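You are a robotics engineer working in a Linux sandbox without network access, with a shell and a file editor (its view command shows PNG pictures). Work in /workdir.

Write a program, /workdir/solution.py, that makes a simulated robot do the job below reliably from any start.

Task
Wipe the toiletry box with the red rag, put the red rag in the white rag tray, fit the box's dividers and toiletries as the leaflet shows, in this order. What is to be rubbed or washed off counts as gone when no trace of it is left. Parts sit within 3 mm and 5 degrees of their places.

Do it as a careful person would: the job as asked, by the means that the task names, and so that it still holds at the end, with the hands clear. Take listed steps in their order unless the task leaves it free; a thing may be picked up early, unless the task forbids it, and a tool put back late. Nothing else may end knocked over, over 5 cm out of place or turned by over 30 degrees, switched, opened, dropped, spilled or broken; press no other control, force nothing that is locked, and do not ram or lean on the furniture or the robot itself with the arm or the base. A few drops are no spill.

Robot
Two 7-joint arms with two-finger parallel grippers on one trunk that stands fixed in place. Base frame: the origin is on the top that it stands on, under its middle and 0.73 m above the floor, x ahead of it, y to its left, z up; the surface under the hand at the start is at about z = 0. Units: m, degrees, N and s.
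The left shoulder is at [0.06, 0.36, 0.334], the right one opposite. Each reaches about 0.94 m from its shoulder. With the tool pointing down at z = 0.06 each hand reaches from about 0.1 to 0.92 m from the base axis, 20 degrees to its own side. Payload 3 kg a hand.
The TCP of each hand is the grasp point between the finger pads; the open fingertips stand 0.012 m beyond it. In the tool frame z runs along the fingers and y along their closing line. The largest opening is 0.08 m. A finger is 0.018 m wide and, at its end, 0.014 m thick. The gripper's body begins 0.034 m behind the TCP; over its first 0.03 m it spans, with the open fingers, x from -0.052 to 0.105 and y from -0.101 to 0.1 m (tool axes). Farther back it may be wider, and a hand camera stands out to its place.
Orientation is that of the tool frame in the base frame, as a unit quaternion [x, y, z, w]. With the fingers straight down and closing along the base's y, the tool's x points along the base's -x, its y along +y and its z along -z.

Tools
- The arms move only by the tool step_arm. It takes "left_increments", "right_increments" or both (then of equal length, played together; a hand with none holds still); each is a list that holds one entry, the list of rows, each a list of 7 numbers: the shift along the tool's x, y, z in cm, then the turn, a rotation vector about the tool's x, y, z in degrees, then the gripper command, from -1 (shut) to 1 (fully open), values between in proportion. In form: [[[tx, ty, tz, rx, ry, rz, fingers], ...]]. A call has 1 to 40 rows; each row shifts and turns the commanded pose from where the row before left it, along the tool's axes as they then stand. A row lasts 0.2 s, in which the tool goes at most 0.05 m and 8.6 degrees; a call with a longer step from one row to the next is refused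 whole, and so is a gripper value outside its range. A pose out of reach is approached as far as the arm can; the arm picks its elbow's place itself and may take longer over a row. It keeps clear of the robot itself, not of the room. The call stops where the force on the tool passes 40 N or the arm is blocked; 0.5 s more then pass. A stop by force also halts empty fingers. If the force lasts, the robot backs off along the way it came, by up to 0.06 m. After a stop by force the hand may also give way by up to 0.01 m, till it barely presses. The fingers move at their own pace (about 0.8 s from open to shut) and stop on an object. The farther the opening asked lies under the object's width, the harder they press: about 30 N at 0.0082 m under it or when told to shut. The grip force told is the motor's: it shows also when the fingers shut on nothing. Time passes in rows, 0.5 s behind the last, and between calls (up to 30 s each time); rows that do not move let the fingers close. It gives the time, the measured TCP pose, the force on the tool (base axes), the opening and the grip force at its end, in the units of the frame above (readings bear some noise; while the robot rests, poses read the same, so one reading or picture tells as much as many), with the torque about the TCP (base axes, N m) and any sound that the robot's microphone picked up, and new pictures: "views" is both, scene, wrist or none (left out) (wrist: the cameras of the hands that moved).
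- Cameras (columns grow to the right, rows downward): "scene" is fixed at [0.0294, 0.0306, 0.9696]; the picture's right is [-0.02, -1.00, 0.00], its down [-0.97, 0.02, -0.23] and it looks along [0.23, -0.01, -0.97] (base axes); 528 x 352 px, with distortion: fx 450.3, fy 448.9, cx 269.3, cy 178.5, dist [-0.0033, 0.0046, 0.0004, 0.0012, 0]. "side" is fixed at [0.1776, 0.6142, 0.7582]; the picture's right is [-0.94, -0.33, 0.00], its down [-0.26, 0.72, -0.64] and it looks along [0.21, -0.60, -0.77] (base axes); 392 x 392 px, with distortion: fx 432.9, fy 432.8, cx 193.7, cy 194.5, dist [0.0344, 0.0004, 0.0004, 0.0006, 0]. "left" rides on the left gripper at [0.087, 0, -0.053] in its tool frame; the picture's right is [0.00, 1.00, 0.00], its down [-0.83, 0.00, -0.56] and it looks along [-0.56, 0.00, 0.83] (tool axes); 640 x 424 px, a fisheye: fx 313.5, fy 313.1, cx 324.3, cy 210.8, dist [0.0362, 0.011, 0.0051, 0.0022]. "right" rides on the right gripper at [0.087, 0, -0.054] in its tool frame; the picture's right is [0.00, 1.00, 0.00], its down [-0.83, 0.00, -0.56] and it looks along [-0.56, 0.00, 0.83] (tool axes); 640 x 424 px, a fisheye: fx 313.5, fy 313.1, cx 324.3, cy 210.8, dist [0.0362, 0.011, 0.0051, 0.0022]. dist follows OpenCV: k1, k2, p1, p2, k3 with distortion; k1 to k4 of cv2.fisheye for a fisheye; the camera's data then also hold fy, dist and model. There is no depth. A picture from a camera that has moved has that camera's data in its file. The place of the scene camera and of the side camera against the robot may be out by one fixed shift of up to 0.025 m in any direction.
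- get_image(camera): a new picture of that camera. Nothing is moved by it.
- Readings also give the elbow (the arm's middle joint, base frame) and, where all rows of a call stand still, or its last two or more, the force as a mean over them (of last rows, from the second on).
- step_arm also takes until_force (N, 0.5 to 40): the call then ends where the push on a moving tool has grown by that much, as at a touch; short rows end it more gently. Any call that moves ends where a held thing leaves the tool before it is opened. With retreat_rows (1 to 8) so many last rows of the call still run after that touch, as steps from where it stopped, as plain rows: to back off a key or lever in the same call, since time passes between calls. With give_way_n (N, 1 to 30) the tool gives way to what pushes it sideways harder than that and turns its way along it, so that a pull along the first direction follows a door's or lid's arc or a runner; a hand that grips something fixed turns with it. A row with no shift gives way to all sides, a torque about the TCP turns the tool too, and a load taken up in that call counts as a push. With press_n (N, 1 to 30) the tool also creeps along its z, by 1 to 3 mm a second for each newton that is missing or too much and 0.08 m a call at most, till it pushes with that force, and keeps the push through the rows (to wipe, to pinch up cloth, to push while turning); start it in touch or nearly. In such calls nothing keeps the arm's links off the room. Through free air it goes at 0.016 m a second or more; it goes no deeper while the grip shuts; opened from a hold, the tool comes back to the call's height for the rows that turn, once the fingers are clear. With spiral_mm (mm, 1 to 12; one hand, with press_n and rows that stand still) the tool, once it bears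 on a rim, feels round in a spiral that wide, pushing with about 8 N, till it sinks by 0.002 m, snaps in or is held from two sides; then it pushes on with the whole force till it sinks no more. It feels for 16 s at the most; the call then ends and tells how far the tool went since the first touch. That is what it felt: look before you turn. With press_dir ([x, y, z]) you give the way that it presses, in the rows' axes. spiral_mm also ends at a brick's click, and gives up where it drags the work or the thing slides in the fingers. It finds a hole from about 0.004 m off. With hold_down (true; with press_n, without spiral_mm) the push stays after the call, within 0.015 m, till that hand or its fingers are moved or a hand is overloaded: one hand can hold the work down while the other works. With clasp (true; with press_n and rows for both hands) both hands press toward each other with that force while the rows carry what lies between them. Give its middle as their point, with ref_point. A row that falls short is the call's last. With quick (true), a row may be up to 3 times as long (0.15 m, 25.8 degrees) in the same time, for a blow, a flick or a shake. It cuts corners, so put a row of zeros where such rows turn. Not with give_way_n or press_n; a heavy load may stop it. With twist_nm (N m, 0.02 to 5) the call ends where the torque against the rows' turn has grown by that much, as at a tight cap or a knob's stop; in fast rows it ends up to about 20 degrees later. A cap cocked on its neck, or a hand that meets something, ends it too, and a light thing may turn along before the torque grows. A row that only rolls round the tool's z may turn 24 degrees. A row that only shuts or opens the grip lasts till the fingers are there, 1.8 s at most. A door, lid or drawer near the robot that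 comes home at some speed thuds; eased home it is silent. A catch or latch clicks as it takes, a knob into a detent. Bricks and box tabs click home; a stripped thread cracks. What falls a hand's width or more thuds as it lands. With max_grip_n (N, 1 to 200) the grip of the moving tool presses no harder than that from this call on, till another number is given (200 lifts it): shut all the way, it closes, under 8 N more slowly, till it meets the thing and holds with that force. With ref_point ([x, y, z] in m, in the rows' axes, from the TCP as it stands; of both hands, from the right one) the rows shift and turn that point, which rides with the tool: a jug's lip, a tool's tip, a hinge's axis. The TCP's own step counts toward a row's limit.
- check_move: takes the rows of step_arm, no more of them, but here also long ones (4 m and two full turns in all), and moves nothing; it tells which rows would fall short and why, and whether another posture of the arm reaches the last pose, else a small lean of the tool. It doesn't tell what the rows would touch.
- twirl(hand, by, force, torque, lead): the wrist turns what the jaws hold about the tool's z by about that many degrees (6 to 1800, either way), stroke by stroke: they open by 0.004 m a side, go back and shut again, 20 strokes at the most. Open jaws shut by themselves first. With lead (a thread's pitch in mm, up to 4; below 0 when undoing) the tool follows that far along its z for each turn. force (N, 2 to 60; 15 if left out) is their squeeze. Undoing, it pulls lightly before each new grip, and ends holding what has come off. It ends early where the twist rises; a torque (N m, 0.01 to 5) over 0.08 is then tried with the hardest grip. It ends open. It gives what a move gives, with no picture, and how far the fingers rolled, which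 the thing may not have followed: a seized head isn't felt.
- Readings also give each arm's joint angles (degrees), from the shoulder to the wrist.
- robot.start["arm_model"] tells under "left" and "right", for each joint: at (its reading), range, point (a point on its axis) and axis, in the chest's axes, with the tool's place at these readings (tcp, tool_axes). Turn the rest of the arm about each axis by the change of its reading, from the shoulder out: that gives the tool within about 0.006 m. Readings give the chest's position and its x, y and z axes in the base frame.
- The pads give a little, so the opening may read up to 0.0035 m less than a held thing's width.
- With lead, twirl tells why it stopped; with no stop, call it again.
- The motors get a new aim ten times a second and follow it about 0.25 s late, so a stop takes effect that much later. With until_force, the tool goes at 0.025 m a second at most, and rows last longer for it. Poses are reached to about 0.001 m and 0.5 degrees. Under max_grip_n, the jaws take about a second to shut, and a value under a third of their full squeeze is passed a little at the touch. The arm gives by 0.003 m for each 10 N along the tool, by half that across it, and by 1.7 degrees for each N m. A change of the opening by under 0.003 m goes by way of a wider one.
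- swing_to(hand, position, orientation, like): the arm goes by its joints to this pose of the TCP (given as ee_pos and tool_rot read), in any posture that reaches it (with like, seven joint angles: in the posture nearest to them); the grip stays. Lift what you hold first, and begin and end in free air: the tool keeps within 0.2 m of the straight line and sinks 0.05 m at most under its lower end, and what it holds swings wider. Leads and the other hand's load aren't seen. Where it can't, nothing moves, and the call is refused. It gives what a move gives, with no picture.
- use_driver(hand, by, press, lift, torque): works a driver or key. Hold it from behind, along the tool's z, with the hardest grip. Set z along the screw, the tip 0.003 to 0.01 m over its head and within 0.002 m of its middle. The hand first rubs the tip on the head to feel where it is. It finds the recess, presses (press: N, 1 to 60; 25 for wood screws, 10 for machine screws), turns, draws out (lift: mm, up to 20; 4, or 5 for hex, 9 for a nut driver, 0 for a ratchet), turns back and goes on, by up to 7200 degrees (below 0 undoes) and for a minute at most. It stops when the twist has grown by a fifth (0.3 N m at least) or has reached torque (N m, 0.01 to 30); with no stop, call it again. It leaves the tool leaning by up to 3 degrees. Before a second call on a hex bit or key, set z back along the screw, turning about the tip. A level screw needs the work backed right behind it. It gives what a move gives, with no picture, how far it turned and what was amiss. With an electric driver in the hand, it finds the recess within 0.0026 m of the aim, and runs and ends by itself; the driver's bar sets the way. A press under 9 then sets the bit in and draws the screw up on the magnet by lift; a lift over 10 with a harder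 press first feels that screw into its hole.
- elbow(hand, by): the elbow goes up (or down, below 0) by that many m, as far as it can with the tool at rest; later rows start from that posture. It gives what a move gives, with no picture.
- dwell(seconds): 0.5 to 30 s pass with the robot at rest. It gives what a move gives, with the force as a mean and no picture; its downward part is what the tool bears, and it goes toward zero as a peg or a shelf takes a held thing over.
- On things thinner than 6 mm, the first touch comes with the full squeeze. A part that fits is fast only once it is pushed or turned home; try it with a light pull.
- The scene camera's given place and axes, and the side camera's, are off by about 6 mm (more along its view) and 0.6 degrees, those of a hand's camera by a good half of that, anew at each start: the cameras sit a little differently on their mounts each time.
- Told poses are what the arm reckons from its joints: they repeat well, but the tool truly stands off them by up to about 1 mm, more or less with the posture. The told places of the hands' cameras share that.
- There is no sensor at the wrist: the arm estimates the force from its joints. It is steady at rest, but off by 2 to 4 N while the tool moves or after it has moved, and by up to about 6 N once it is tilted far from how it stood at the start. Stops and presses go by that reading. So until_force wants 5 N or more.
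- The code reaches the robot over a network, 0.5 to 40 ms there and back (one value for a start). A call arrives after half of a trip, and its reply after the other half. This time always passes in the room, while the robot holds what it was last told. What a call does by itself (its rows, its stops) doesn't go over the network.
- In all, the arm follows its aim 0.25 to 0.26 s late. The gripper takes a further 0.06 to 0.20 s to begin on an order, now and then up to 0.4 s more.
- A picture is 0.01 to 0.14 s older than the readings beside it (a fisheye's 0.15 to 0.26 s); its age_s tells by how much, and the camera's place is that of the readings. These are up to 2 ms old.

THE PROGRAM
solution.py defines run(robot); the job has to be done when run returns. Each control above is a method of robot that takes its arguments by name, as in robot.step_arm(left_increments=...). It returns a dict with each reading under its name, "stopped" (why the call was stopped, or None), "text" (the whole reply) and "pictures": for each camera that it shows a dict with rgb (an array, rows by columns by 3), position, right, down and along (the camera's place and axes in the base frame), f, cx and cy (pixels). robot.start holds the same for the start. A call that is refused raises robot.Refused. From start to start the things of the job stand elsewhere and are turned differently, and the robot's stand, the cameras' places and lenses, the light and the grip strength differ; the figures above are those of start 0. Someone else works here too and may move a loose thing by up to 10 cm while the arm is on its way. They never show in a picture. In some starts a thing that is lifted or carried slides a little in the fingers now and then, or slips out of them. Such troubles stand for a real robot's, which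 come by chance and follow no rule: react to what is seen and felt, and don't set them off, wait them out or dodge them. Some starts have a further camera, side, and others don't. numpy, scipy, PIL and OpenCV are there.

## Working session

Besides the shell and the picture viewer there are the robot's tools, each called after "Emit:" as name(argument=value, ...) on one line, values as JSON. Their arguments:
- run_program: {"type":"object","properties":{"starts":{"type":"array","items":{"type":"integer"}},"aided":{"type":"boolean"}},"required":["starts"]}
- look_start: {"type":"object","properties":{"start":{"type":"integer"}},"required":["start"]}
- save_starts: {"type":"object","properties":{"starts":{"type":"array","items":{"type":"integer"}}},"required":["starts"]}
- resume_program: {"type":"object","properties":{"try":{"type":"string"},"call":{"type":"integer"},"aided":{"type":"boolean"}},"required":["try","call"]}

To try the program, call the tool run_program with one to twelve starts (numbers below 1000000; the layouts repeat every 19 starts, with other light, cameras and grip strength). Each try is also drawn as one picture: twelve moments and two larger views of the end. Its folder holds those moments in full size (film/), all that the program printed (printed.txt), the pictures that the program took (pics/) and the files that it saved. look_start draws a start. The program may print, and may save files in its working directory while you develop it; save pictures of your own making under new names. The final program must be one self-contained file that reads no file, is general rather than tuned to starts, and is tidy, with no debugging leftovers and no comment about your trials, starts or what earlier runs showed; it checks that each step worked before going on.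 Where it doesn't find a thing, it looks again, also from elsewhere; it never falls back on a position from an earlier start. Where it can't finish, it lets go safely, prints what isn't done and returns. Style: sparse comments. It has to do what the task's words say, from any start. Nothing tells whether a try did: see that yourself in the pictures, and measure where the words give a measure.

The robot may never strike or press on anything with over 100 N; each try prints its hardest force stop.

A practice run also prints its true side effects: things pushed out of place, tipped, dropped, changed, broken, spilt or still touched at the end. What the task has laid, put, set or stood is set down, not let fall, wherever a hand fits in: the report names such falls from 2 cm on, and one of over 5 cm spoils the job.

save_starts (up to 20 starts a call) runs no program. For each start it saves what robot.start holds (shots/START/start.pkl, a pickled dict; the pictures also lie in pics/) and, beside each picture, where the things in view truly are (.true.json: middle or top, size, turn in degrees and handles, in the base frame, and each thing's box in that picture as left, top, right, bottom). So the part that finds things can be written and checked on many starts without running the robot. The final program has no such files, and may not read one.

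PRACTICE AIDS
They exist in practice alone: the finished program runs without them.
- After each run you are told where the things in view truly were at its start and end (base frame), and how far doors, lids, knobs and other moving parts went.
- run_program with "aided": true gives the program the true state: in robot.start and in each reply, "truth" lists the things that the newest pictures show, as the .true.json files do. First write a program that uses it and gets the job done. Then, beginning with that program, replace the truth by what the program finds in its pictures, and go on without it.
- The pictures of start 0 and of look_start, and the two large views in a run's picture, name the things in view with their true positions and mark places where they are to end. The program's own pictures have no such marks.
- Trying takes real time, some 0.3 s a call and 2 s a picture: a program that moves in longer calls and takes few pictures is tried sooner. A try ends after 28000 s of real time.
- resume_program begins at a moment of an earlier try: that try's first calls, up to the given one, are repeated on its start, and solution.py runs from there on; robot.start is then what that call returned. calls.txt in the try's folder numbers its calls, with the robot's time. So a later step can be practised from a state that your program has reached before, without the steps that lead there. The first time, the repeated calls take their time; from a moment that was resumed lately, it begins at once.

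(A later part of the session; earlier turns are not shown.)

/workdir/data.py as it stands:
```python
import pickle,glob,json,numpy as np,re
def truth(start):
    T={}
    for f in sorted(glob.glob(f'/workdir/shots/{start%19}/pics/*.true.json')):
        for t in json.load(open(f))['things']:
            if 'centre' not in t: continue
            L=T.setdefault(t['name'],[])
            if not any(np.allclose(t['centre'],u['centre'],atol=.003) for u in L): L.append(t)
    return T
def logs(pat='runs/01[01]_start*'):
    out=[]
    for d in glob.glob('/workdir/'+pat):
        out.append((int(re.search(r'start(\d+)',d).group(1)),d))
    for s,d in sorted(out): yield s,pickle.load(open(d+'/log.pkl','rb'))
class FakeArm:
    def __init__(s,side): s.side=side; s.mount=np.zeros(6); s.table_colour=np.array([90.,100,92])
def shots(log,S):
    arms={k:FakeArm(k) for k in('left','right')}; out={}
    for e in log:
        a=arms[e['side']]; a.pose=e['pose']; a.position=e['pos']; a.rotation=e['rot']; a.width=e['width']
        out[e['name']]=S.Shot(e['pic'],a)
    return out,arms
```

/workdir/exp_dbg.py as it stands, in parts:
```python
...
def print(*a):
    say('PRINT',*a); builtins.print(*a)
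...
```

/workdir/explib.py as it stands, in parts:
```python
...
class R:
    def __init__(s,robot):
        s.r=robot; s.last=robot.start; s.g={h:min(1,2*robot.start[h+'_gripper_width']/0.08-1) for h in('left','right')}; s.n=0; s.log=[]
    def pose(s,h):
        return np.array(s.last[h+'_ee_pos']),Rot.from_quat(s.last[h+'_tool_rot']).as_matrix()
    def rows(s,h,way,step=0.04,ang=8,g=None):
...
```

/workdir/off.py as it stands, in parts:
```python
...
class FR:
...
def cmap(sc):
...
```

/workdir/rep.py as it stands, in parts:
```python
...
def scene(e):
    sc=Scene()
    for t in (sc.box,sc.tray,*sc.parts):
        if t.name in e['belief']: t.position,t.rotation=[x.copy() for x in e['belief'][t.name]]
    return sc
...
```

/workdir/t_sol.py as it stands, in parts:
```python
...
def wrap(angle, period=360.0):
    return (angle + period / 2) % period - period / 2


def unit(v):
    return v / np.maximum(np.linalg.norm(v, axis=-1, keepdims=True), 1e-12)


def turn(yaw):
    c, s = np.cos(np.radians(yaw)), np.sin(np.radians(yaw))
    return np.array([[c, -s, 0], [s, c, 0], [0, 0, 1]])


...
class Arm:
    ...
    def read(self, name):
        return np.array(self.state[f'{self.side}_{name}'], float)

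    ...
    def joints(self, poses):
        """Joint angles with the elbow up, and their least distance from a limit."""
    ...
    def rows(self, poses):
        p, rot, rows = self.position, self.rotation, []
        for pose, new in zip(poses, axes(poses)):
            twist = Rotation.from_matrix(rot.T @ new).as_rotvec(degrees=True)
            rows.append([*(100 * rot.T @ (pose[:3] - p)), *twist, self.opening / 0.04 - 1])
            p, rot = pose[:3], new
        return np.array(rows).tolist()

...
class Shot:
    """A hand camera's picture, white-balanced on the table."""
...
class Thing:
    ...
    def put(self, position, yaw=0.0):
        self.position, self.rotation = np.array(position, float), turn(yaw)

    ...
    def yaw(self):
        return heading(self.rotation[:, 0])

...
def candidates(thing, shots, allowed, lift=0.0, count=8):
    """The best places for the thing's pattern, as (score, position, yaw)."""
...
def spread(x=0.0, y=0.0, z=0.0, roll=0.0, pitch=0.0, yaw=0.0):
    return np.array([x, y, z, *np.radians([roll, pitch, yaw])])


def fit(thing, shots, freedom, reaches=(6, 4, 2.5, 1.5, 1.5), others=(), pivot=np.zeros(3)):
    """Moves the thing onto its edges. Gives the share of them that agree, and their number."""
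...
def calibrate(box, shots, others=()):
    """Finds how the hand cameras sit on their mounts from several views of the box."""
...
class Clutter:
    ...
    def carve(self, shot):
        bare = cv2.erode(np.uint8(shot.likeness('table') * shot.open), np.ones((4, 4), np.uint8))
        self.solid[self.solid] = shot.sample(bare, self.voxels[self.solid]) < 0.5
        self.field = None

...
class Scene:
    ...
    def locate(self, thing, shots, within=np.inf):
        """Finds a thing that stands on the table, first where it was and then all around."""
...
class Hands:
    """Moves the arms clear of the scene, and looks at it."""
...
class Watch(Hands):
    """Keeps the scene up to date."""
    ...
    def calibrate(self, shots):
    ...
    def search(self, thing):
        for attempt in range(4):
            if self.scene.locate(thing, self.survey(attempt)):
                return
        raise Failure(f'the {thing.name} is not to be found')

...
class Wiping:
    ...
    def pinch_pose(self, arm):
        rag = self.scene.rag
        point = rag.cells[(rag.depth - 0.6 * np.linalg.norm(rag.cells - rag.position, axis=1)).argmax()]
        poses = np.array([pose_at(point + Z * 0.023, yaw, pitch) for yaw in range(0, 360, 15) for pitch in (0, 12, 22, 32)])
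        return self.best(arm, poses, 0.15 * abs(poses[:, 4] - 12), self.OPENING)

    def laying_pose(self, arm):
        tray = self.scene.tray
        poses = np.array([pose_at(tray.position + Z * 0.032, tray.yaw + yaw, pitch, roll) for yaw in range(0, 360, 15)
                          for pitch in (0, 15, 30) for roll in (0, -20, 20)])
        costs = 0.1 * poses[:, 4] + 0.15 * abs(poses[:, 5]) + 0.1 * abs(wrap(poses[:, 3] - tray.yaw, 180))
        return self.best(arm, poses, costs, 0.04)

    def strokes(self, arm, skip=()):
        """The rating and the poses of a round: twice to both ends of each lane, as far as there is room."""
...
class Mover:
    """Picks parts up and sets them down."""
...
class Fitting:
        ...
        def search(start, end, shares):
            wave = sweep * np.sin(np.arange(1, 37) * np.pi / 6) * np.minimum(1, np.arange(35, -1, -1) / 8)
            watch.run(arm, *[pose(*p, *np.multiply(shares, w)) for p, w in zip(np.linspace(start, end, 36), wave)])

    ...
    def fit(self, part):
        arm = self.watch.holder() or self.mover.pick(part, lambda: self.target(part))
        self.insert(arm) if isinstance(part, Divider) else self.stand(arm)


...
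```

```bash
cd /workdir; cat > t3.py <<'E'
from off import *
import re,glob
def links(arm,poses):
    q=arm.joints(poses)[0]; m=arm.model
    rot, shift, lines = np.tile(np.eye(3), (len(q), 1, 1)), np.zeros((len(q), 3)), []
    for axis, point, angle in zip(unit(m['axis']), m['point'], (q - m['at']).T):
        lines.append((rot @ axis, rot @ point + shift))
        rot = rot @ Rotation.from_rotvec(np.radians(angle)[:, None] * axis).as_matrix()
        shift = lines[-1][1] - rot @ point
    tcp = rot @ m['tcp'] + shift
    return [l[1]+arm.chest for l in lines]+[tcp+arm.chest]
L,R=Arm(FR(0),'left'),Arm(FR(0),'right')
print(np.array(links(R,Hands.PARK['right'][None]))[:,0]); print(np.array(links(L,Hands.PARK['left'][None]))[:,0])
def dist(a,p):
    l=links(a,p[None]); o=a.shoulder*[1,-1,1]
    pts=np.vstack([np.linspace(l[3][0],l[5][0],8),np.linspace(l[5][0],l[6][0],3),np.linspace(l[6][0],l[7][0],5)[:4]])
    d=np.linalg.norm(pts[:,:2]-o[:2],axis=1); return d.min(),d.argmin(),pts[d.argmin(),2]
seen=set(); rows=[]
for f in glob.glob('runs/020*/trace.txt'):
    for l in open(f):
        m=re.match(r'\s+check (\w+) \[(.*?)\] \[(.*?)\] (.*)',l)
        if m and m[3] not in seen:
            seen.add(m[3]); p=np.array(m[3].split(),float); why=re.search(r'row \d+: (.*?);',m[4])
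            rows.append((*dist(L if m[1]=='left' else R,p),'REF' if 'no clear' in m[4] else 'ref',m[1],p,why and why[1]))
        m=re.match(r't\d+ snap \d+ \S+ (\w+) \[(.*?)\] \[(.*?)\]',l)
        if m:
            p=np.r_[np.array(m[2].split(),float)/1e3,np.array(m[3].split(),float)]; rows.append((*dist(L if m[1]=='left' else R,p),'ok',m[1],p,''))
rows.sort(key=lambda r:r[0])
n=0
for r in rows:
    if r[3]!='ok' or r[0]<.235:
        n+=1
        if r[0]>.15 or r[3]=='ok': print('%.3f %d %.2f'%r[:3],*r[3:])
E
python3 t3.py | cut -c1-150 | head -70
```

```text
[[ 0.06  -0.36   0.334]
 [ 0.06  -0.36   0.334]
 [-0.05  -0.278  0.619]
 [ 0.01  -0.323  0.654]
 [ 0.32  -0.553  0.582]
 [ 0.32  -0.553  0.582]
 [ 0.363 -0.591  0.457]
 [ 0.34  -0.58   0.36 ]]
[[ 0.06   0.36   0.334]
 [ 0.06   0.36   0.334]
 [-0.073  0.307  0.615]
 [-0.005  0.334  0.653]
 [ 0.354  0.478  0.582]
 [ 0.354  0.478  0.582]
 [ 0.405  0.505  0.457]
 [ 0.38   0.5    0.36 ]]
0.154 14 0.24 REF left [ 0.13 -0.23  0.22 15.   22.    0.  ] the arm would meet the other arm
0.159 14 0.24 REF left [  0.2   -0.3    0.22 -20.68  22.     0.  ] the arm would meet the other arm
0.162 7 0.42 REF right [  0.3    0.37   0.22 150.    22.     0.  ] the arm would meet the other arm
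0.167 14 0.23 REF left [ 0.15 -0.23  0.21 -0.   34.    0.  ] the arm would meet the other arm
0.168 7 0.47 REF right [  0.3    0.36   0.27 165.    22.     0.  ] the arm would meet the other arm
0.168 7 0.47 ok right [  0.302   0.363   0.27  165.     22.      0.   ] 
0.168 14 0.16 REF left [  0.22  -0.32   0.14 -30.    10.     0.  ] the arm would meet the other arm
0.171 7 0.42 REF right [  0.3    0.36   0.22 165.    22.     0.  ] the arm would meet the other arm
0.174 14 0.28 REF left [  0.2   -0.27   0.26 -30.    34.     0.  ] the arm would meet the other arm
0.174 14 0.23 REF left [  0.2   -0.27   0.21 -30.    34.     0.  ] the arm would meet the other arm
0.177 14 0.23 REF left [ 0.15 -0.22  0.21 15.   34.    0.  ] the arm would meet the other arm
0.177 14 0.28 REF left [ 0.15 -0.22  0.26 15.   34.    0.  ] the arm would meet the other arm
0.178 14 0.31 REF left [  0.21  -0.28   0.29 -28.52  34.     0.  ] the arm would meet the other arm
0.178 14 0.26 REF left [  0.21  -0.28   0.24 -28.52  34.     0.  ] the arm would meet the other arm
0.178 14 0.23 ok left [  0.219  -0.303   0.208 -30.     34.      0.   ] 
0.179 14 0.23 REF left [  0.22  -0.31   0.21 -20.68  34.     0.  ] the arm would meet the other arm
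0.179 14 0.28 REF left [  0.22  -0.31   0.26 -20.68  34.     0.  ] the arm would meet the other arm
0.179 14 0.23 ok left [  0.22   -0.302   0.208 -30.     34.      0.   ] 
0.179 14 0.23 ok left [  0.22   -0.303   0.207 -30.     34.      0.   ] 
0.179 14 0.23 ok left [  0.22   -0.303   0.207 -30.     34.      0.   ] 
0.180 14 0.23 ok left [  0.22   -0.303   0.207 -30.     34.      0.   ] 
0.180 14 0.23 ok left [  0.22   -0.303   0.207 -30.     34.      0.   ] 
0.181 14 0.23 REF left [  0.2   -0.26   0.21 -15.    34.     0.  ] the arm would meet the other arm
0.182 7 0.41 REF right [  0.3    0.36   0.22 180.    22.     0.  ] the arm would meet the other arm
0.184 14 0.23 REF left [ 0.22 -0.3   0.21 -5.68 34.    0.  ] the arm would meet the other arm
0.184 14 0.19 ref left [   0.19   -0.23    0.17 -222.73   44.      0.  ] the arm would meet the other arm
0.184 7 0.44 ok right [  0.246   0.201   0.226 104.2    34.      0.   ] 
0.187 14 0.23 REF left [ 0.15 -0.21  0.21 30.   34.    0.  ] the arm would meet the other arm
0.188 7 0.44 ok left [  0.269  -0.31    0.218 -94.5    22.      0.   ] 
0.189 14 0.23 REF left [ 0.2  -0.25  0.21  0.   34.    0.  ] the arm would meet the other arm
0.191 7 0.40 ok right [  0.354   0.318   0.207 142.7    34.      0.   ] 
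0.192 14 0.23 REF left [   0.16   -0.2     0.21 -222.73   34.      0.  ] the arm would meet the other arm
0.192 14 0.28 REF left [   0.16   -0.2     0.26 -222.73   34.      0.  ] the arm would meet the other arm
0.193 14 0.23 REF left [ 0.22 -0.28  0.21  9.32 34.    0.  ] the arm would meet the other arm
0.194 7 0.47 REF left [  0.25  -0.27   0.25 -88.52  22.     0.  ] the arm would meet the other arm
0.194 10 0.29 REF left [   0.23   -0.21    0.21 -186.4    34.      0.  ] the arm would meet the other arm
0.194 14 0.31 REF left [  0.22  -0.27   0.29 -13.52  34.     0.  ] the arm would meet the other arm
0.194 14 0.26 REF left [  0.22  -0.27   0.24 -13.52  34.     0.  ] the arm would meet the other arm
0.196 14 0.24 REF left [   0.18   -0.21    0.22 -237.73   22.      0.  ] the arm would meet the other arm
0.198 7 0.42 ok right [  0.252   0.192   0.207 100.9    34.      0.   ] 
0.201 14 0.26 REF left [ 0.22 -0.26  0.24  1.48 34.    0.  ] the arm would meet the other arm
0.202 9 0.38 ok right [  0.277   0.31    0.233 165.     10.      0.   ] 
0.203 10 0.29 ok right [  0.291   0.331   0.208 225.     34.      0.   ] 
0.204 14 0.23 ref left [   0.16   -0.19    0.21 -237.73   34.      0.  ] the arm would meet the other arm
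0.204 14 0.28 REF left [   0.16   -0.19    0.26 -237.73   34.      0.  ] the arm would meet the other arm
0.207 7 0.43 REF left [   0.35   -0.28    0.24 -148.52   34.      0.  ] the arm would meet the other arm
0.207 7 0.44 REF left [   0.36   -0.29    0.24 -133.52   34.      0.  ] the arm would meet the other arm
0.208 10 0.29 REF left [   0.21   -0.17    0.21 -175.29   34.      0.  ] the arm would meet the other arm
0.209 10 0.29 ok right [  0.282   0.252   0.206 195.     34.      0.   ] 
0.212 14 0.23 ok left [  0.256  -0.326   0.207 -15.     34.      0.   ] 
0.212 10 0.31 REF left [   0.25   -0.22    0.22 -189.65   22.      0.  ] the arm would meet the other arm
0.212 14 0.23 ok left [  0.256  -0.327   0.207 -15.     34.      0.   ] 
0.212 14 0.23 ok left [  0.256  -0.327   0.207 -15.     34.      0.   ] 
0.212 14 0.23 ok left [  0.256  -0.328   0.207 -15.     34.      0.   ] 
```

```bash
cd /workdir; awk '/===== long/{f=1} f' runs/020_start24/trace.txt | grep -v "confirm\|locate" | cut -c1-200 | head -50; head -12 runs/020_start29/trace.txt | cut -c1-100 | tail -4; grep -h HELD runs/020*/trace.txt | grep -c .; for s in 19 20 21 22 23 24 25 26 27 28 30; do echo $s $(grep HELD runs/020_start$s/trace.txt | sed 's/.*HELD \(\w\w\w\).*err \[.* \(.*\)\] yaw.*tilt \(.*\)/\1:\2/' | tr '\n' ' '); done
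```

```text
===== long divider
t312 snap 25 look_at<find left [ 398.3 -130.4  207.1] [-1.6 34.   0. ] w0.0 
t315 snap 26 pick<fit left [ 357.4 -128.7   82.9] [-1.8  0.   0. ] w24.0 
t318   play left 1 {'until_force': 12} [ 357.7 -127.8   41.8] F [ 0.4 -1.7  1. ] w24.0 
t321 snap 27 grasp<pick left [ 357.6 -127.8   41.4] [-1.9  0.   0. ] w5.7 
t328 snap 28 sight<bring left [365.7 142.8 198.5] [21.2 -0.1  0.5] w5.7 HELD long divider err [1.2 0.8 0.1] yaw 0.2 tilt 0/0
t331   play left 2 {'until_force': 10} [365.1 137.6 123. ] F [ 0.4 -1.  -0.3] w5.7 
t331 snap 29 sight<bring left [365.1 137.6 123. ] [21.2 -0.3  0.6] w5.7 HELD long divider err [ 0.6  0.7 -0.4] yaw 0.2 tilt 1/0
t358 snap 30 sight<insert left [369.6 141.7  71.5] [21.1 -0.1  0.6] w5.7 HELD long divider err [ 0.  -0.2  0.1] yaw 0.1 tilt 7/0
t372   play left 3 {'until_force': 16, 'max_grip_n': 6} [379.8 -51.2  47.9] F [ 0.2 -1.8 -0.2] w5.9 stopped in row 3 (left hand): the force on the tool changed by as much as was asked; the c
t374   play left 1 {'max_grip_n': 200} [379.7 -50.3  47.9] F [ 0.4 -2.  -0.4] w5.7 
     stand_on_table  ->  
PRINT Trying again: the long divider slid in the fingers
===== long divider
t381 snap 31 look_at<find left [359.2 -87.  208.1] [-120.   34.    0.] w19.7 
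t384 snap 32 pick<fit left [378.4 -49.2  73.8] [-119.8    0.     0. ] w23.8 
t387   play left 1 {'until_force': 12} [381.  -50.2  33.5] F [ 0.2 -1.7  0.8] w23.8 
t390 snap 33 grasp<pick left [380.8 -51.3  33.6] [-119.8    0.     0. ] w5.7 
t395 snap 34 sight<bring left [370.2 141.3 198. ] [-158.9    0.2   -0.4] w5.7 HELD long divider err [ -0.2  -0.3 -19.9] yaw 0.1 tilt 0/0
t405   play left 3 {'until_force': 16, 'max_grip_n': 6} [380.5 -50.5  32.2] F [0.7 0.1 0.4] w5.9 stopped in row 3 (left hand): the force on the tool changed by as much as was asked; the c
t406   play left 1 {'max_grip_n': 200} [380.5 -50.6  32.2] F [ 1.6 -0.8 -0.2] w5.7 
     stand_on_table  ->  
PRINT Trying again: the long divider slid in the fingers
===== long divider
t414 snap 35 look_at<find left [359.2 -87.2 207.6] [-120.   34.    0.] w19.7 
t417 snap 36 pick<fit left [376.7 -56.   74.6] [-120.8    0.     0. ] w23.8 
t419   play left 1 {'until_force': 12} [378.  -57.2  34.1] F [-0.1 -0.9  0.4] w23.8 
t423 snap 37 grasp<pick left [378.6 -56.5  34.1] [-120.    0.    0.] w5.7 
t428 snap 38 sight<bring left [369.1 141.7 198.9] [-158.9    0.2   -0.3] w5.7 HELD long divider err [ -7.2  -2.2 -19.4] yaw 0.3 tilt 0/0
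t438   play left 3 {'until_force': 16, 'max_grip_n': 6} [381.2 -50.5  32.1] F [-0.5 -3.   1.3] w5.9 stopped in row 3 (left hand): the force on the tool changed by as much as was asked; the c
t438   play left 1 {'max_grip_n': 200} [381.4 -49.3  32.4] F [-1.  -1.9  1. ] w5.7 
     stand_on_table  ->  
PRINT Trying again: the long divider slid in the fingers
===== long divider
t446 snap 39 look_at<find left [359.1 -86.5 207.7] [-120.   34.    0.] w19.7 
t449 snap 40 pick<fit left [381.  -49.4  74.2] [-120.3    0.     0. ] w23.8 
t451   play left 1 {'until_force': 12} [381.8 -49.4  34. ] F [ 0.8 -1.6  1.2] w23.8 
t454 snap 41 grasp<pick left [381.9 -48.5  33.1] [-120.    0.    0.] w5.7 
t458 snap 42 sight<bring left [369.5 142.7 196.9] [-158.9    0.1   -0.1] w5.7 HELD long divider err [ -6.   -2.5 -19.7] yaw 0.1 tilt 0/0
t468   play left 3 {'until_force': 16, 'max_grip_n': 6} [380.6 -49.8  32.2] F [ 1.  -1.8  1.2] w5.9 stopped in row 3 (left hand): the force on the tool changed by as much as was asked; the c
t469   play left 1 {'max_grip_n': 200} [380.5 -49.7  32.2] F [ 0.7 -1.5  0.3] w5.7 
     stand_on_table  ->  
PRINT Trying again: the long divider slid in the fingers
===== long divider
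t477 snap 43 look_at<find left [358.7 -86.5 207.6] [-120.   34.    0.] w19.7 
t480 snap 44 pick<fit left [378.7 -50.2  74.9] [-119.9    0.     0. ] w23.8 
t483   play left 1 {'until_force': 12} [379.3 -51.   33.5] F [-0.2 -1.9  0.5] w23.8 
t486 snap 45 grasp<pick left [380.4 -50.6  34. ] [-119.9    0.     0. ] w5.7 
t491 snap 46 sight<bring left [368.9 141.6 198.5] [-158.9   -0.5   -0.1] w5.7 HELD long divider err [ -6.1  -2.3 -19.7] yaw 0.1 tilt 0/0
t500   play left 3 {'until_force': 16, 'max_grip_n': 6} [381.  -50.4  32.1] F [ 0.9 -0.7  0.6] w5.9 stopped in row 3 (left hand): the force on the tool changed by as much as was asked; the c
     locate toiletry box  -> True err [ 1.5 -1.5 -0. ] yaw -0.0 tilt 0/0
     locate rag tray  -> True 
     locate rag  -> True 
     locate long divider  -> True err [ 0.7 -0.2  0.5] yaw 0.3 tilt 0/0
142
19 fir:0.5 fir: fir: sec:-0.2 sec:-0.4 sec:-0.5 lon:0.4 lon:0.4 lon:1.2
20 fir:-0.9 fir:-0.4 fir:-0.5 sec:-0.3 sec:-0.5 sec:-0.9 lon:-0.5 lon:-0.1 lon:0.3 bal:-0.7 bal:-0.3 lot:1.4 lot:0.9 ton:0.8 ton:0.5
21 fir:0.5 fir:0.5 fir:0.6 sec:-0.4 sec:-0.7 sec:-0.2 lon:-0.8 lon:-0.9 lon:-1.5 bal:1.1 bal:0.6 lot:-0.2 lot:-0.5 ton:-0.9 ton:-1.1
22 fir:0.1 fir: fir:0.5 sec:-0.2 sec:-1.1 sec:-0.6 lon:-0.1 lon:-0.1 lon:0.5 bal:0.9 bal:-0.1
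23 fir:0.6 fir:0.2 fir:0.7 sec: sec:-0.1 sec:-0.3 lon:0.1 lon:-0.3 lon:-0.2 bal:0.8 bal:0.7 lot:0.3 lot:0.4
24 fir:-0.9 fir:-0.8 fir:-0.9 sec:-0.7 sec:-0.7 sec:-0.4 lon:0.1 lon:-0.4 lon:0.1 lon:-19.9 lon:-19.4 lon:-19.7 lon:-19.7 lon:-19.7
25 fir:0.1 fir: fir:0.2 sec:-1.1 sec:-1.5 sec:-0.9 lon:-0.9 lon:-1.5 lon:-1.5 bal:-1.2 bal:-0.4 lot:0.7 lot:0.3
26 fir:-1.1 fir:-0.8 fir:-0.7 sec:0.8 sec:0.7 sec:0.8 lon:-0.6 lon:-0.9 lon:-1.3 bal:0.6 bal:-0.5 lot:1.5 lot: ton:0.4 ton:-0.1
27 fir:-0.7 fir:-0.2 fir: sec:-0.3 sec:-0.3 sec:-0.4 lon:1.6 lon:0.8 lon:1.1 bal: bal:-0.1
28 fir:0.6 fir:0.4 fir:0.1 sec:0.5 sec: sec:0.1 lon:1.1 lon:0.8 lon:0.8 bal:-0.8 bal:-1.1 lot:0.8 lot:0.9 ton:-0.6 ton:
30 fir:-0.1 fir:-0.5 fir:-0.6 sec:-0.2 sec:-0.9 sec:-0.3 lon:-0.4 lon: lon:-0.1 bal:0.3 bal:0.5
```

```bash
cd /workdir; cat > replay.py <<'E'
# scene from a run's first pictures
from off import *
from t2 import tru
import glob
def load(run): return pickle.load(open(f'runs/{run}/log.pkl','rb'))
def shot_of(w,e):
    a=w.left if e['side']=='left' else w.right
    a.state=dict(a.state); a.state[a.side+'_ee_pos']=e['pos']; a.state[a.side+'_tool_rot']=Rotation.from_matrix(e['rot']).as_quat(); a.state[a.side+'_gripper_width']=e['width']
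    a.angles=e['pose'][3:].copy(); a.mount=e['mount'].copy(); return Shot(e['pic'],a)
def stock(run,n=7):
    log=load(run); w=Watch(FR(0)); sc=w.scene; use=[shot_of(w,e) for e in log[:n]]
    for x in use: sc.clutter.carve(x)
    sc.box.put(*candidates(sc.box,use[:3],True,count=1)[0][1:]); calibrate(sc.box,use[:7])
    ok=[sc.locate(t,use[:7]) for t in (sc.box,sc.tray,sc.rag,sc.long,*sc.shorts,*sc.toiletries)]
    return w,log,ok
E
cat > t3.py <<'E'
from replay import *
w,log,ok=stock('020_start29'); sc=w.scene; print(ok,sc.tray.position,sc.rag.position)
m=Mover(w); wi=Wiping(w,m)
print([(int(wi.pinch_pose(a)[1]),int(wi.laying_pose(a)[1]),int(wi.strokes(a)[0])) for a in w.arms])
cv2.imwrite('v/m.png',np.hstack([cv2.resize(cmap(sc),None,fx=1.5,fy=1.5),np.zeros((369,10,3),np.uint8),cv2.resize(log[2]['pic']['rgb'][:,:,::-1],(557,369))]))
E
python3 t3.py; grep -v "snap" runs/020_start29/trace.txt | head -24 | cut -c1-120;  awk '/===== long/{f=1} f' runs/020_start24/trace.txt | head -22 | grep "box\|play" | cut -c1-150; grep -n "40 N\|passed" runs/020_start24/trace.txt | cut -c1-200
```

```text
[True, True, True, True, True, True, True, True, True] [ 0.435  0.363 -0.   ] [0.325 0.36  0.   ]
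[(-1000, 21, 19), (-1000, 18, 23)]
     confirm toiletry box   -> True err [ 1.5 -1.5 -0. ] yaw -0.0 tilt 0/0
     locate toiletry box  -> True err [ 1.5 -1.5 -0. ] yaw -0.0 tilt 0/0
     locate rag tray  -> True 
     locate rag  -> True 
     locate long divider  -> True err [ 0.7 -0.2  0.5] yaw 0.3 tilt 0/0
     locate first short divider  -> True err [ 0.9 -0.5  0.6] yaw 0.3 tilt 0/0
     locate second short divider  -> True err [ 1.1 -0.6  0.6] yaw 0.3 tilt 0/0
     locate balm pot  -> True err [0.8 0.2 0.9] yaw 0.0 tilt 0/0
     locate lotion bottle  -> True err [ 0.4 -0.9  1.3] yaw -0.0 tilt 0/0
     locate toner bottle  -> True err [0.  1.1 0.5] yaw -0.3 tilt 0/0
     look_around toiletry box ->  
PRINT Trying again: no room for the hand at the toiletry box
     look_around toiletry box ->  
PRINT Trying again: no room for the hand at the toiletry box
     look_around toiletry box ->  
PRINT Trying again: no room for the hand at the toiletry box
     look_around toiletry box ->  
PRINT Trying again: no room for the hand at the toiletry box
     look_around toiletry box ->  
PRINT Trying again: no room for the hand at the toiletry box
     look_around toiletry box ->  
PRINT Trying again: no room for the hand at the toiletry box
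PRINT Stopped: too many tries. Not done: wipe the box; put the rag in its tray; fit the first short divider; fit the sec
t318   play left 1 {'until_force': 12} [ 357.7 -127.8   41.8] F [ 0.4 -1.7  1. ] w24.0 
     confirm toiletry box   -> True err [-0.9  0.2 -0.9] yaw 0.2 tilt 0/0
t331   play left 2 {'until_force': 10} [365.1 137.6 123. ] F [ 0.4 -1.  -0.3] w5.7 
     confirm toiletry box   -> True err [ 4.8  2.2 -0.9] yaw 0.1 tilt 0/0
t372   play left 3 {'until_force': 16, 'max_grip_n': 6} [379.8 -51.2  47.9] F [ 0.2 -1.8 -0.2] w5.9 stopped in row 3 (left hand): the force on the too
t374   play left 1 {'max_grip_n': 200} [379.7 -50.3  47.9] F [ 0.4 -2.  -0.4] w5.7 
207:t533   play left 3 {'until_force': 16, 'max_grip_n': 6} [380.2 -49.5  32.4] F [ 0.8 -1.9  0.9] w5.9 stopped in row 3 (left hand): the force on the tool passed its limit at 40 N (the readings
```

View /workdir/v/m.png

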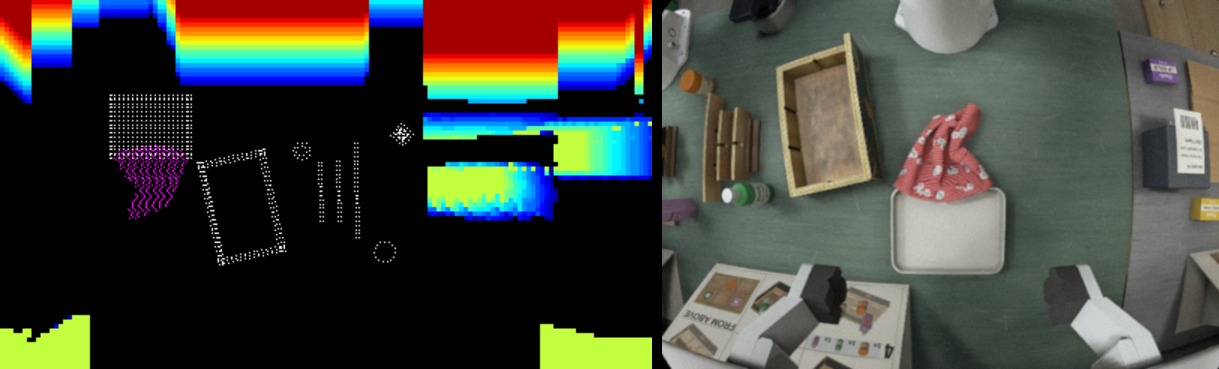

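```bash
cd /workdir; cat > t4.py <<'E'
import re,glob,pickle,numpy as np,collections,sys
R=collections.defaultdict(list)
for f in sorted(glob.glob(sys.argv[1]+'/trace.txt')):
    L=open(f).read().split('\n'); log=pickle.load(open(f.replace('trace.txt','log.pkl'),'rb'))
    for i,l in enumerate(L):
        m=re.match(r't\d+ snap (\d+) sight<(\w+) \w+ \[(.*?)\].*HELD (\w+).*?(?:err \[(.*?)\])?(?: yaw.*)?$',l)
        if not m: continue
        c=re.match(r'\s+confirm toiletry box\s+-> (\w+) err \[(.*?)\] yaw (\S+)',L[i+1])
        if not c: continue
        z=float(m[3].split()[2]); e=log[int(m[1])]; yaw=np.radians([t for t in e['truth'] if t['name']=='toiletry box'][0]['yaw'])
        T=np.array([[np.cos(yaw),-np.sin(yaw)],[np.sin(yaw),np.cos(yaw)]]); b=np.array(c[2].split(),float)[:2]
        kind={'first':'short','second':'short'}.get(m[4],m[4]); lvl=m[2]+('hi' if z>180 and kind in('short','long') or z>200 else 'lo')
        h=re.search(r'HELD.*err \[(.*?)\]',l); rel=(b-np.array(h[1].split(),float)[:2])@T if h else b*np.nan
        R[kind,lvl].append((*(b@T),*rel,float(c[3]),c[1]=='True'))
np.set_printoptions(precision=1,suppress=True,linewidth=200)
for k,v in sorted(R.items()):
    v=np.array(v); print(k,len(v),'ok',v[:,5].sum(),'rms',np.sqrt(np.nanmean(v[:,:5]**2,0)),'max',np.nanmax(abs(v[:,:5]),0))
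print(np.array(R['long','bringhi'])[:,0],np.array(R['long','bringlo'])[:,0])
E
python3 t4.py 'runs/020*'; grep -h "stand " runs/020*/trace.txt | cut -c1-120; grep -h -A1 "push_home" runs/020*/trace.txt | grep -c True; grep -h "dust_left" runs/020*/trace.txt | awk '{printf "%.2f ",$3}'
```

```text
('balm', 'bringhi') 9 ok 9.0 rms [1.  0.9 0.9 1.  0.3] max [1.5 1.5 1.5 2.2 0.6]
('balm', 'bringlo') 9 ok 9.0 rms [0.8 0.9 0.6 0.8 0.3] max [1.6 1.4 1.2 1.4 0.6]
('long', 'bringhi') 11 ok 11.0 rms [1.3 1.  1.3 1.1 0.3] max [2.3 2.  2.3 2.1 0.5]
('long', 'bringlo') 11 ok 11.0 rms [2.2 1.1 2.  1.1 0.3] max [5.3 2.3 4.5 1.6 0.5]
('long', 'insertlo') 10 ok 6.0 rms [2.4 0.9 1.9 0.8 0.3] max [4.2 1.5 2.8 1.3 0.7]
('lotion', 'bringhi') 6 ok 6.0 rms [1.  1.1 1.  2.5 0.3] max [1.6 2.2 1.7 3.9 0.6]
('lotion', 'bringlo') 6 ok 6.0 rms [1.3 1.4 0.9 2.5 0.3] max [2.  3.1 1.2 4.4 0.6]
('short', 'bringhi') 22 ok 22.0 rms [1.1 1.  1.1 1.3 0.3] max [1.9 2.1 2.  2.2 0.9]
('short', 'bringlo') 22 ok 22.0 rms [1.2 1.1 1.2 1.4 0.3] max [2.4 2.2 2.7 2.5 0.5]
('short', 'insertlo') 22 ok 22.0 rms [1.1 1.3 1.1 1.6 0.3] max [2.5 2.2 1.8 2.7 0.5]
('toner', 'bringhi') 4 ok 4.0 rms [0.4 1.3 0.9 1.7 0.3] max [0.8 1.8 1.7 2.4 0.4]
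('toner', 'bringlo') 4 ok 4.0 rms [0.5 1.4 1.1 1.8 0.3] max [0.8 1.8 1.6 3.  0.4]
[-1.5  0.1 -0.5 -0.  -0.7 -0.8 -0.3  2.3  1.3 -1.7 -2.1] [-1.8 -2.6 -0.6  0.1 -0.9  5.3 -0.4  2.   0.8 -2.  -2. ]
t406 snap 36 look_at<stand right [218.2 111.5 207.5] [71.1 34.   0. ] w58.8 
     stand  ->  balm pot seen off [1.  0.4 0.8] true off [0.8 0.3]
t441 snap 42 look_at<stand right [251.9 191.5 207.4] [100.9  34.    0. ] w51.3 
     stand  ->  lotion bottle seen off [-1.5  2.7  0.1] true off [-2.   3.7]
t481 snap 48 look_at<stand left [131.8  81.4 206.6] [-78.6  34.    0. ] w49.0 
     stand  ->  toner bottle seen off [-1.8  0.9  0.1] true off [-2.7  0.5]
t483 snap 39 look_at<stand right [252.8  92.7 207.6] [73.7 34.   0. ] w58.6 
     stand  ->  balm pot seen off [-0.3 -0.3  0.4] true off [-0.2 -1. ]
t542 snap 45 look_at<stand left [209.7   4.2 207.9] [58.6 34.   0. ] w50.8 
     stand  ->  lotion bottle seen off [ 0.9  3.1 -0.4] true off [1.6 2.7]
t577 snap 51 look_at<stand left [334.6 -38.3 208.2] [-76.3  34.    0. ] w48.7 
     stand  ->  toner bottle seen off [ 0.1  0.2 -0.8] true off [0.3 0.9]
t428 snap 39 look_at<stand left [226.6  17.4 207.5] [-106.3   34.     0. ] w58.4 
     stand  ->  balm pot seen off [-0.  -0.4  0.4] true off [-0.4 -0. ]
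t401 snap 36 look_at<stand right [231.1 115.8 207.5] [-6.6 34.   0. ] w58.6 
     stand  ->  balm pot seen off [-0.3 -0.2  0.1] true off [-1.  -0.6]
t434 snap 42 look_at<stand right [292.6 194.6 206.9] [68.4 34.   0. ] w50.8 
     stand  ->  lotion bottle seen off [ 0.4  1.3 -0.1] true off [0.5 0.6]
t400 snap 36 look_at<stand right [250.6 170.8 207.6] [54.1 34.   0. ] w58.7 
     stand  ->  balm pot seen off [ 0.6 -1.   0.1] true off [ 0.7 -2.1]
t434 snap 42 look_at<stand right [164.2 117.8 208. ] [69.2 34.   0. ] w51.0 
     stand  ->  lotion bottle seen off [ 1.4 -0.4  0.1] true off [ 1.9 -1.3]
t442 snap 41 look_at<stand left [274.7  40.2 207.9] [17.1 34.   0. ] w58.8 
     stand  ->  balm pot seen off [ 0.3 -0.5  0.2] true off [-0.2 -1. ]
t477 snap 47 look_at<stand left [169.2 -83.2 207.1] [-87.5  34.    0. ] w51.0 
     stand  ->  lotion bottle seen off [-1.5  3.9 -0.2] true off [-1.9  3.6]
t512 snap 53 look_at<stand left [308.7 -79.4 207. ] [-88.1  34.    0. ] w48.9 
     stand  ->  toner bottle seen off [ 1.2  2.6 -0.5] true off [0.4 2.5]
t444 snap 43 look_at<stand left [328.1  54.8 207.5] [59.9 34.   0. ] w58.7 
     stand  ->  balm pot seen off [ 0.5 -0.1  0.7] true off [ 1. -1.]
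t428 snap 36 look_at<stand left [279.4  97.2 207.3] [-29.7  34.    0. ] w58.8 
     stand  ->  balm pot seen off [ 1.1 -1.5  0.5] true off [ 1. -2.]
t463 snap 42 look_at<stand left [352.8  49.5 207.7] [ 0.2 34.   0. ] w51.2 
     stand  ->  lotion bottle seen off [2.1 0.9 0.4] true off [2.8 1. ]
t496 snap 48 look_at<stand left [353.3 190.1 207.6] [-0.2 34.   0. ] w48.7 
     stand  ->  toner bottle seen off [1.2 0.9 0.7] true off [1.2 1. ]
t415 snap 36 look_at<stand left [334.6  27.5 207.2] [-6.8 34.   0. ] w58.9 
     stand  ->  balm pot seen off [-0.   0.3  0.4] true off [ 0.4 -0.4]
32
0.10 0.08 0.07 0.07 0.09 0.11 0.17 0.16 0.08 0.06 0.17 0.13 0.09 0.08 0.09 0.10 0.06 0.07 0.11 0.13 0.10 0.15 
```

```bash
cd /workdir; cat > t5.py <<'E'
from replay import *
import collections
R=collections.defaultdict(list)
for run in sorted(glob.glob('runs/020*')):
    log=load(run[5:]); w=Watch(FR(0)); sc=w.scene
    for i,e in enumerate(log):
        if e['tag'].startswith('grasp'):
            nxt=log[i+1] if i+1<len(log) else None
            if not nxt or not nxt['load'] or 'divider' in nxt['load']: continue
            part=[p for p in sc.parts if p.name==nxt['load']][0]; t=tru(e,part.name)
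            if not t: continue
            t=np.array(t[0]['centre']); sh=shot_of(w,e); T=turn(e['pose'][3]); out=[]
            pos,rot=e['belief'][part.name]
            part.position,part.rotation=pos.copy(),rot.copy(); out.append(((part.position-t)@T)[:2]*1e3)
            if part.is_round: part.put(pos,e['pose'][3])
            elif part.name[0]=='t': part.put(pos,part.yaw+wrap(e['pose'][3]-part.yaw,90)*0); part.put(pos,e['pose'][3]+wrap(part.yaw-e['pose'][3],90))
            q=fit(part,[sh],spread(0.003,0.0003),(6,4,2.5,1.5)); out.append(((part.position-t)@T)[:2]*1e3)
            t2=tru(nxt,part.name)
            inh=((np.array(t2[0]['centre'])-nxt['pos'])@nxt['rot']-(t-e['pos'])@e['rot'])*1e3 if t2 else np.zeros(3)
            print(run[-2:],part.name[:4],e['side'][0],int(e['pose'][4]),'before',out[0].round(1),'fit',out[1].round(1),np.round(q,2),'moved in hand',inh.round(1),t2 and t2[0]['tilt'])
E
python3 t5.py
```

```text
20 balm r 44 before [-0.6 -0.3] fit [ 0.2 -0.2] [0.33 4.  ] moved in hand [ 0.2 -0.5 -0.4] 0
20 loti r 10 before [-1.6 -0.4] fit [-2.   0.7] [ 0.51 25.  ] moved in hand [-0.6  0.   0.4] 0
20 tone l 44 before [ 1.  -0.2] fit [1.  0.1] [ 0.75 24.  ] moved in hand [-0.6 -0.9 -0.2] 0
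21 balm r 44 before [-1.4 -0.8] fit [-1.5 -0.8] [ 0.71 12.  ] moved in hand [-0.  -0.5  1. ] 0
21 loti l -10 before [-0.7  0.8] fit [1.1 0.7] [ 0.48 24.  ] moved in hand [-0.1  0.7 -0.8] 0
21 tone l 44 before [1.6 0.1] fit [1.3 0.9] [ 0.31 13.  ] moved in hand [-0.5  0.5  0.6] 0
22 balm l 10 before [-0.1  0.4] fit [-0.1  1.2] [ 0.78 18.  ] moved in hand [-0.2  0.2  0.4] 0
23 balm r 0 before [-1.  0.] fit [-0.8  1.3] [ 0.93 27.  ] moved in hand [-0.   0.1  0.6] 0
23 loti r 20 before [0.3 0.4] fit [0.1 2.1] [ 0.6 33. ] moved in hand [-0.1  0.3 -0.6] 1
25 balm r 44 before [-0.1  0.3] fit [-0.5  0.6] [ 0.95 18.  ] moved in hand [-0.4 -0.2 -1.1] 0
25 loti r 10 before [-0.4 -0.1] fit [-0.4 -0.2] [ 0.65 34.  ] moved in hand [-0.3  0.1  0.3] 0
26 balm l 10 before [-1.4  0. ] fit [-1.4 -0.2] [ 1. 26.] moved in hand [-0.3  0.   0.2] 0
26 loti l 10 before [-1.9  0.4] fit [-2.5 -0.7] [ 0.56 27.  ] moved in hand [-0.4 -0.1  0. ] 1
26 tone l 44 before [-0.7  0.1] fit [-1.   0.5] [ 0.71 20.  ] moved in hand [-0.1  0.4  0.2] 0
27 balm l 44 before [-1.4 -0.1] fit [-0.8 -0.3] [0.33 4.  ] moved in hand [0.1 0.6 0.3] 1
28 balm l 20 before [ 0.5 -0.3] fit [0.2 0.7] [ 0.93 26.  ] moved in hand [ 0.1 -0.9 -0.4] 0
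28 loti l 10 before [-1.1  0.3] fit [-1.7  1.3] [ 0.57 31.  ] moved in hand [ 0.1 -0.4 -0.3] 1
28 tone l 44 before [-0.4 -0.6] fit [-0.6 -0.1] [ 0.33 14.  ] moved in hand [ 0.3 -0.2  0.2] 1
30 balm l 10 before [-0.7  0.1] fit [-0.3  0.5] [ 0.9 26. ] moved in hand [-0.3 -0.2  0.3] 0
```

```bash
cd /workdir; cat > held.py <<'E'
from replay import *
def pairs(pattern):
    for run in sorted(glob.glob(pattern)):
        try: log=load(run[5:])
        except Exception: continue
        if 'belief' not in log[0]: continue
        w=Watch(FR(0)); ref=None
        for i,e in enumerate(log):
            if e['tag'].startswith('grasp'): ref=e
            elif ref is not None and e['load'] and 'divider' in e['load']:
                part=[p for p in w.scene.parts if p.name==e['load']][0]
                def rel(e):
                    pos=e['belief'][part.name][0]; t=sorted(tru(e,part.name),key=lambda t:np.linalg.norm(t['centre']-pos))
                    if not t or np.linalg.norm(t[0]['centre']-pos)>.05: return None
                    return (np.array(t[0]['centre'])-e['pos'])@e['rot'],t[0]['tilt']
                a,b=rel(ref),rel(e)
                if a is None or b is None: continue
                part.position,part.rotation=ref['belief'][part.name]
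                yield run[5:],i,part,shot_of(w,ref),shot_of(w,e),(b[0]-a[0])*1e3,b[1],e
if __name__=='__main__':
    ims=[]
    for run,i,part,a,b,d,tilt,e in pairs('runs/020_start2[14]'):
        if not part.is_short and i<31+9*('21' in run):
            if not ims or last!=run: ims.append(a.rgb[:,274:374]); last=run
            ims.append(b.rgb[:,274:374]); print(run,i,d.round(1),tilt)
    cv2.imwrite('v/m.png',cv2.resize(np.hstack(ims)[:,:,::-1]*1.3,None,fx=1.7,fy=1.7,interpolation=cv2.INTER_CUBIC))
E
python3 held.py
```

```text
020_start21 31 [ 0.4  0.3 -0.2] 1
020_start21 32 [ 0.3  0.4 -0.3] 0
020_start21 33 [ 0.7  0.3 -0.9] 0
020_start24 28 [0.2 0.2 0.1] 0
020_start24 29 [-0.4  0.1 -0.4] 1
020_start24 30 [-1.2  0.7  0.1] 7[ WARN:0@0.938] global loadsave.cpp:1063 imwrite_ Unsupported depth image for selected encoder is fallbacked to CV_8U.
```

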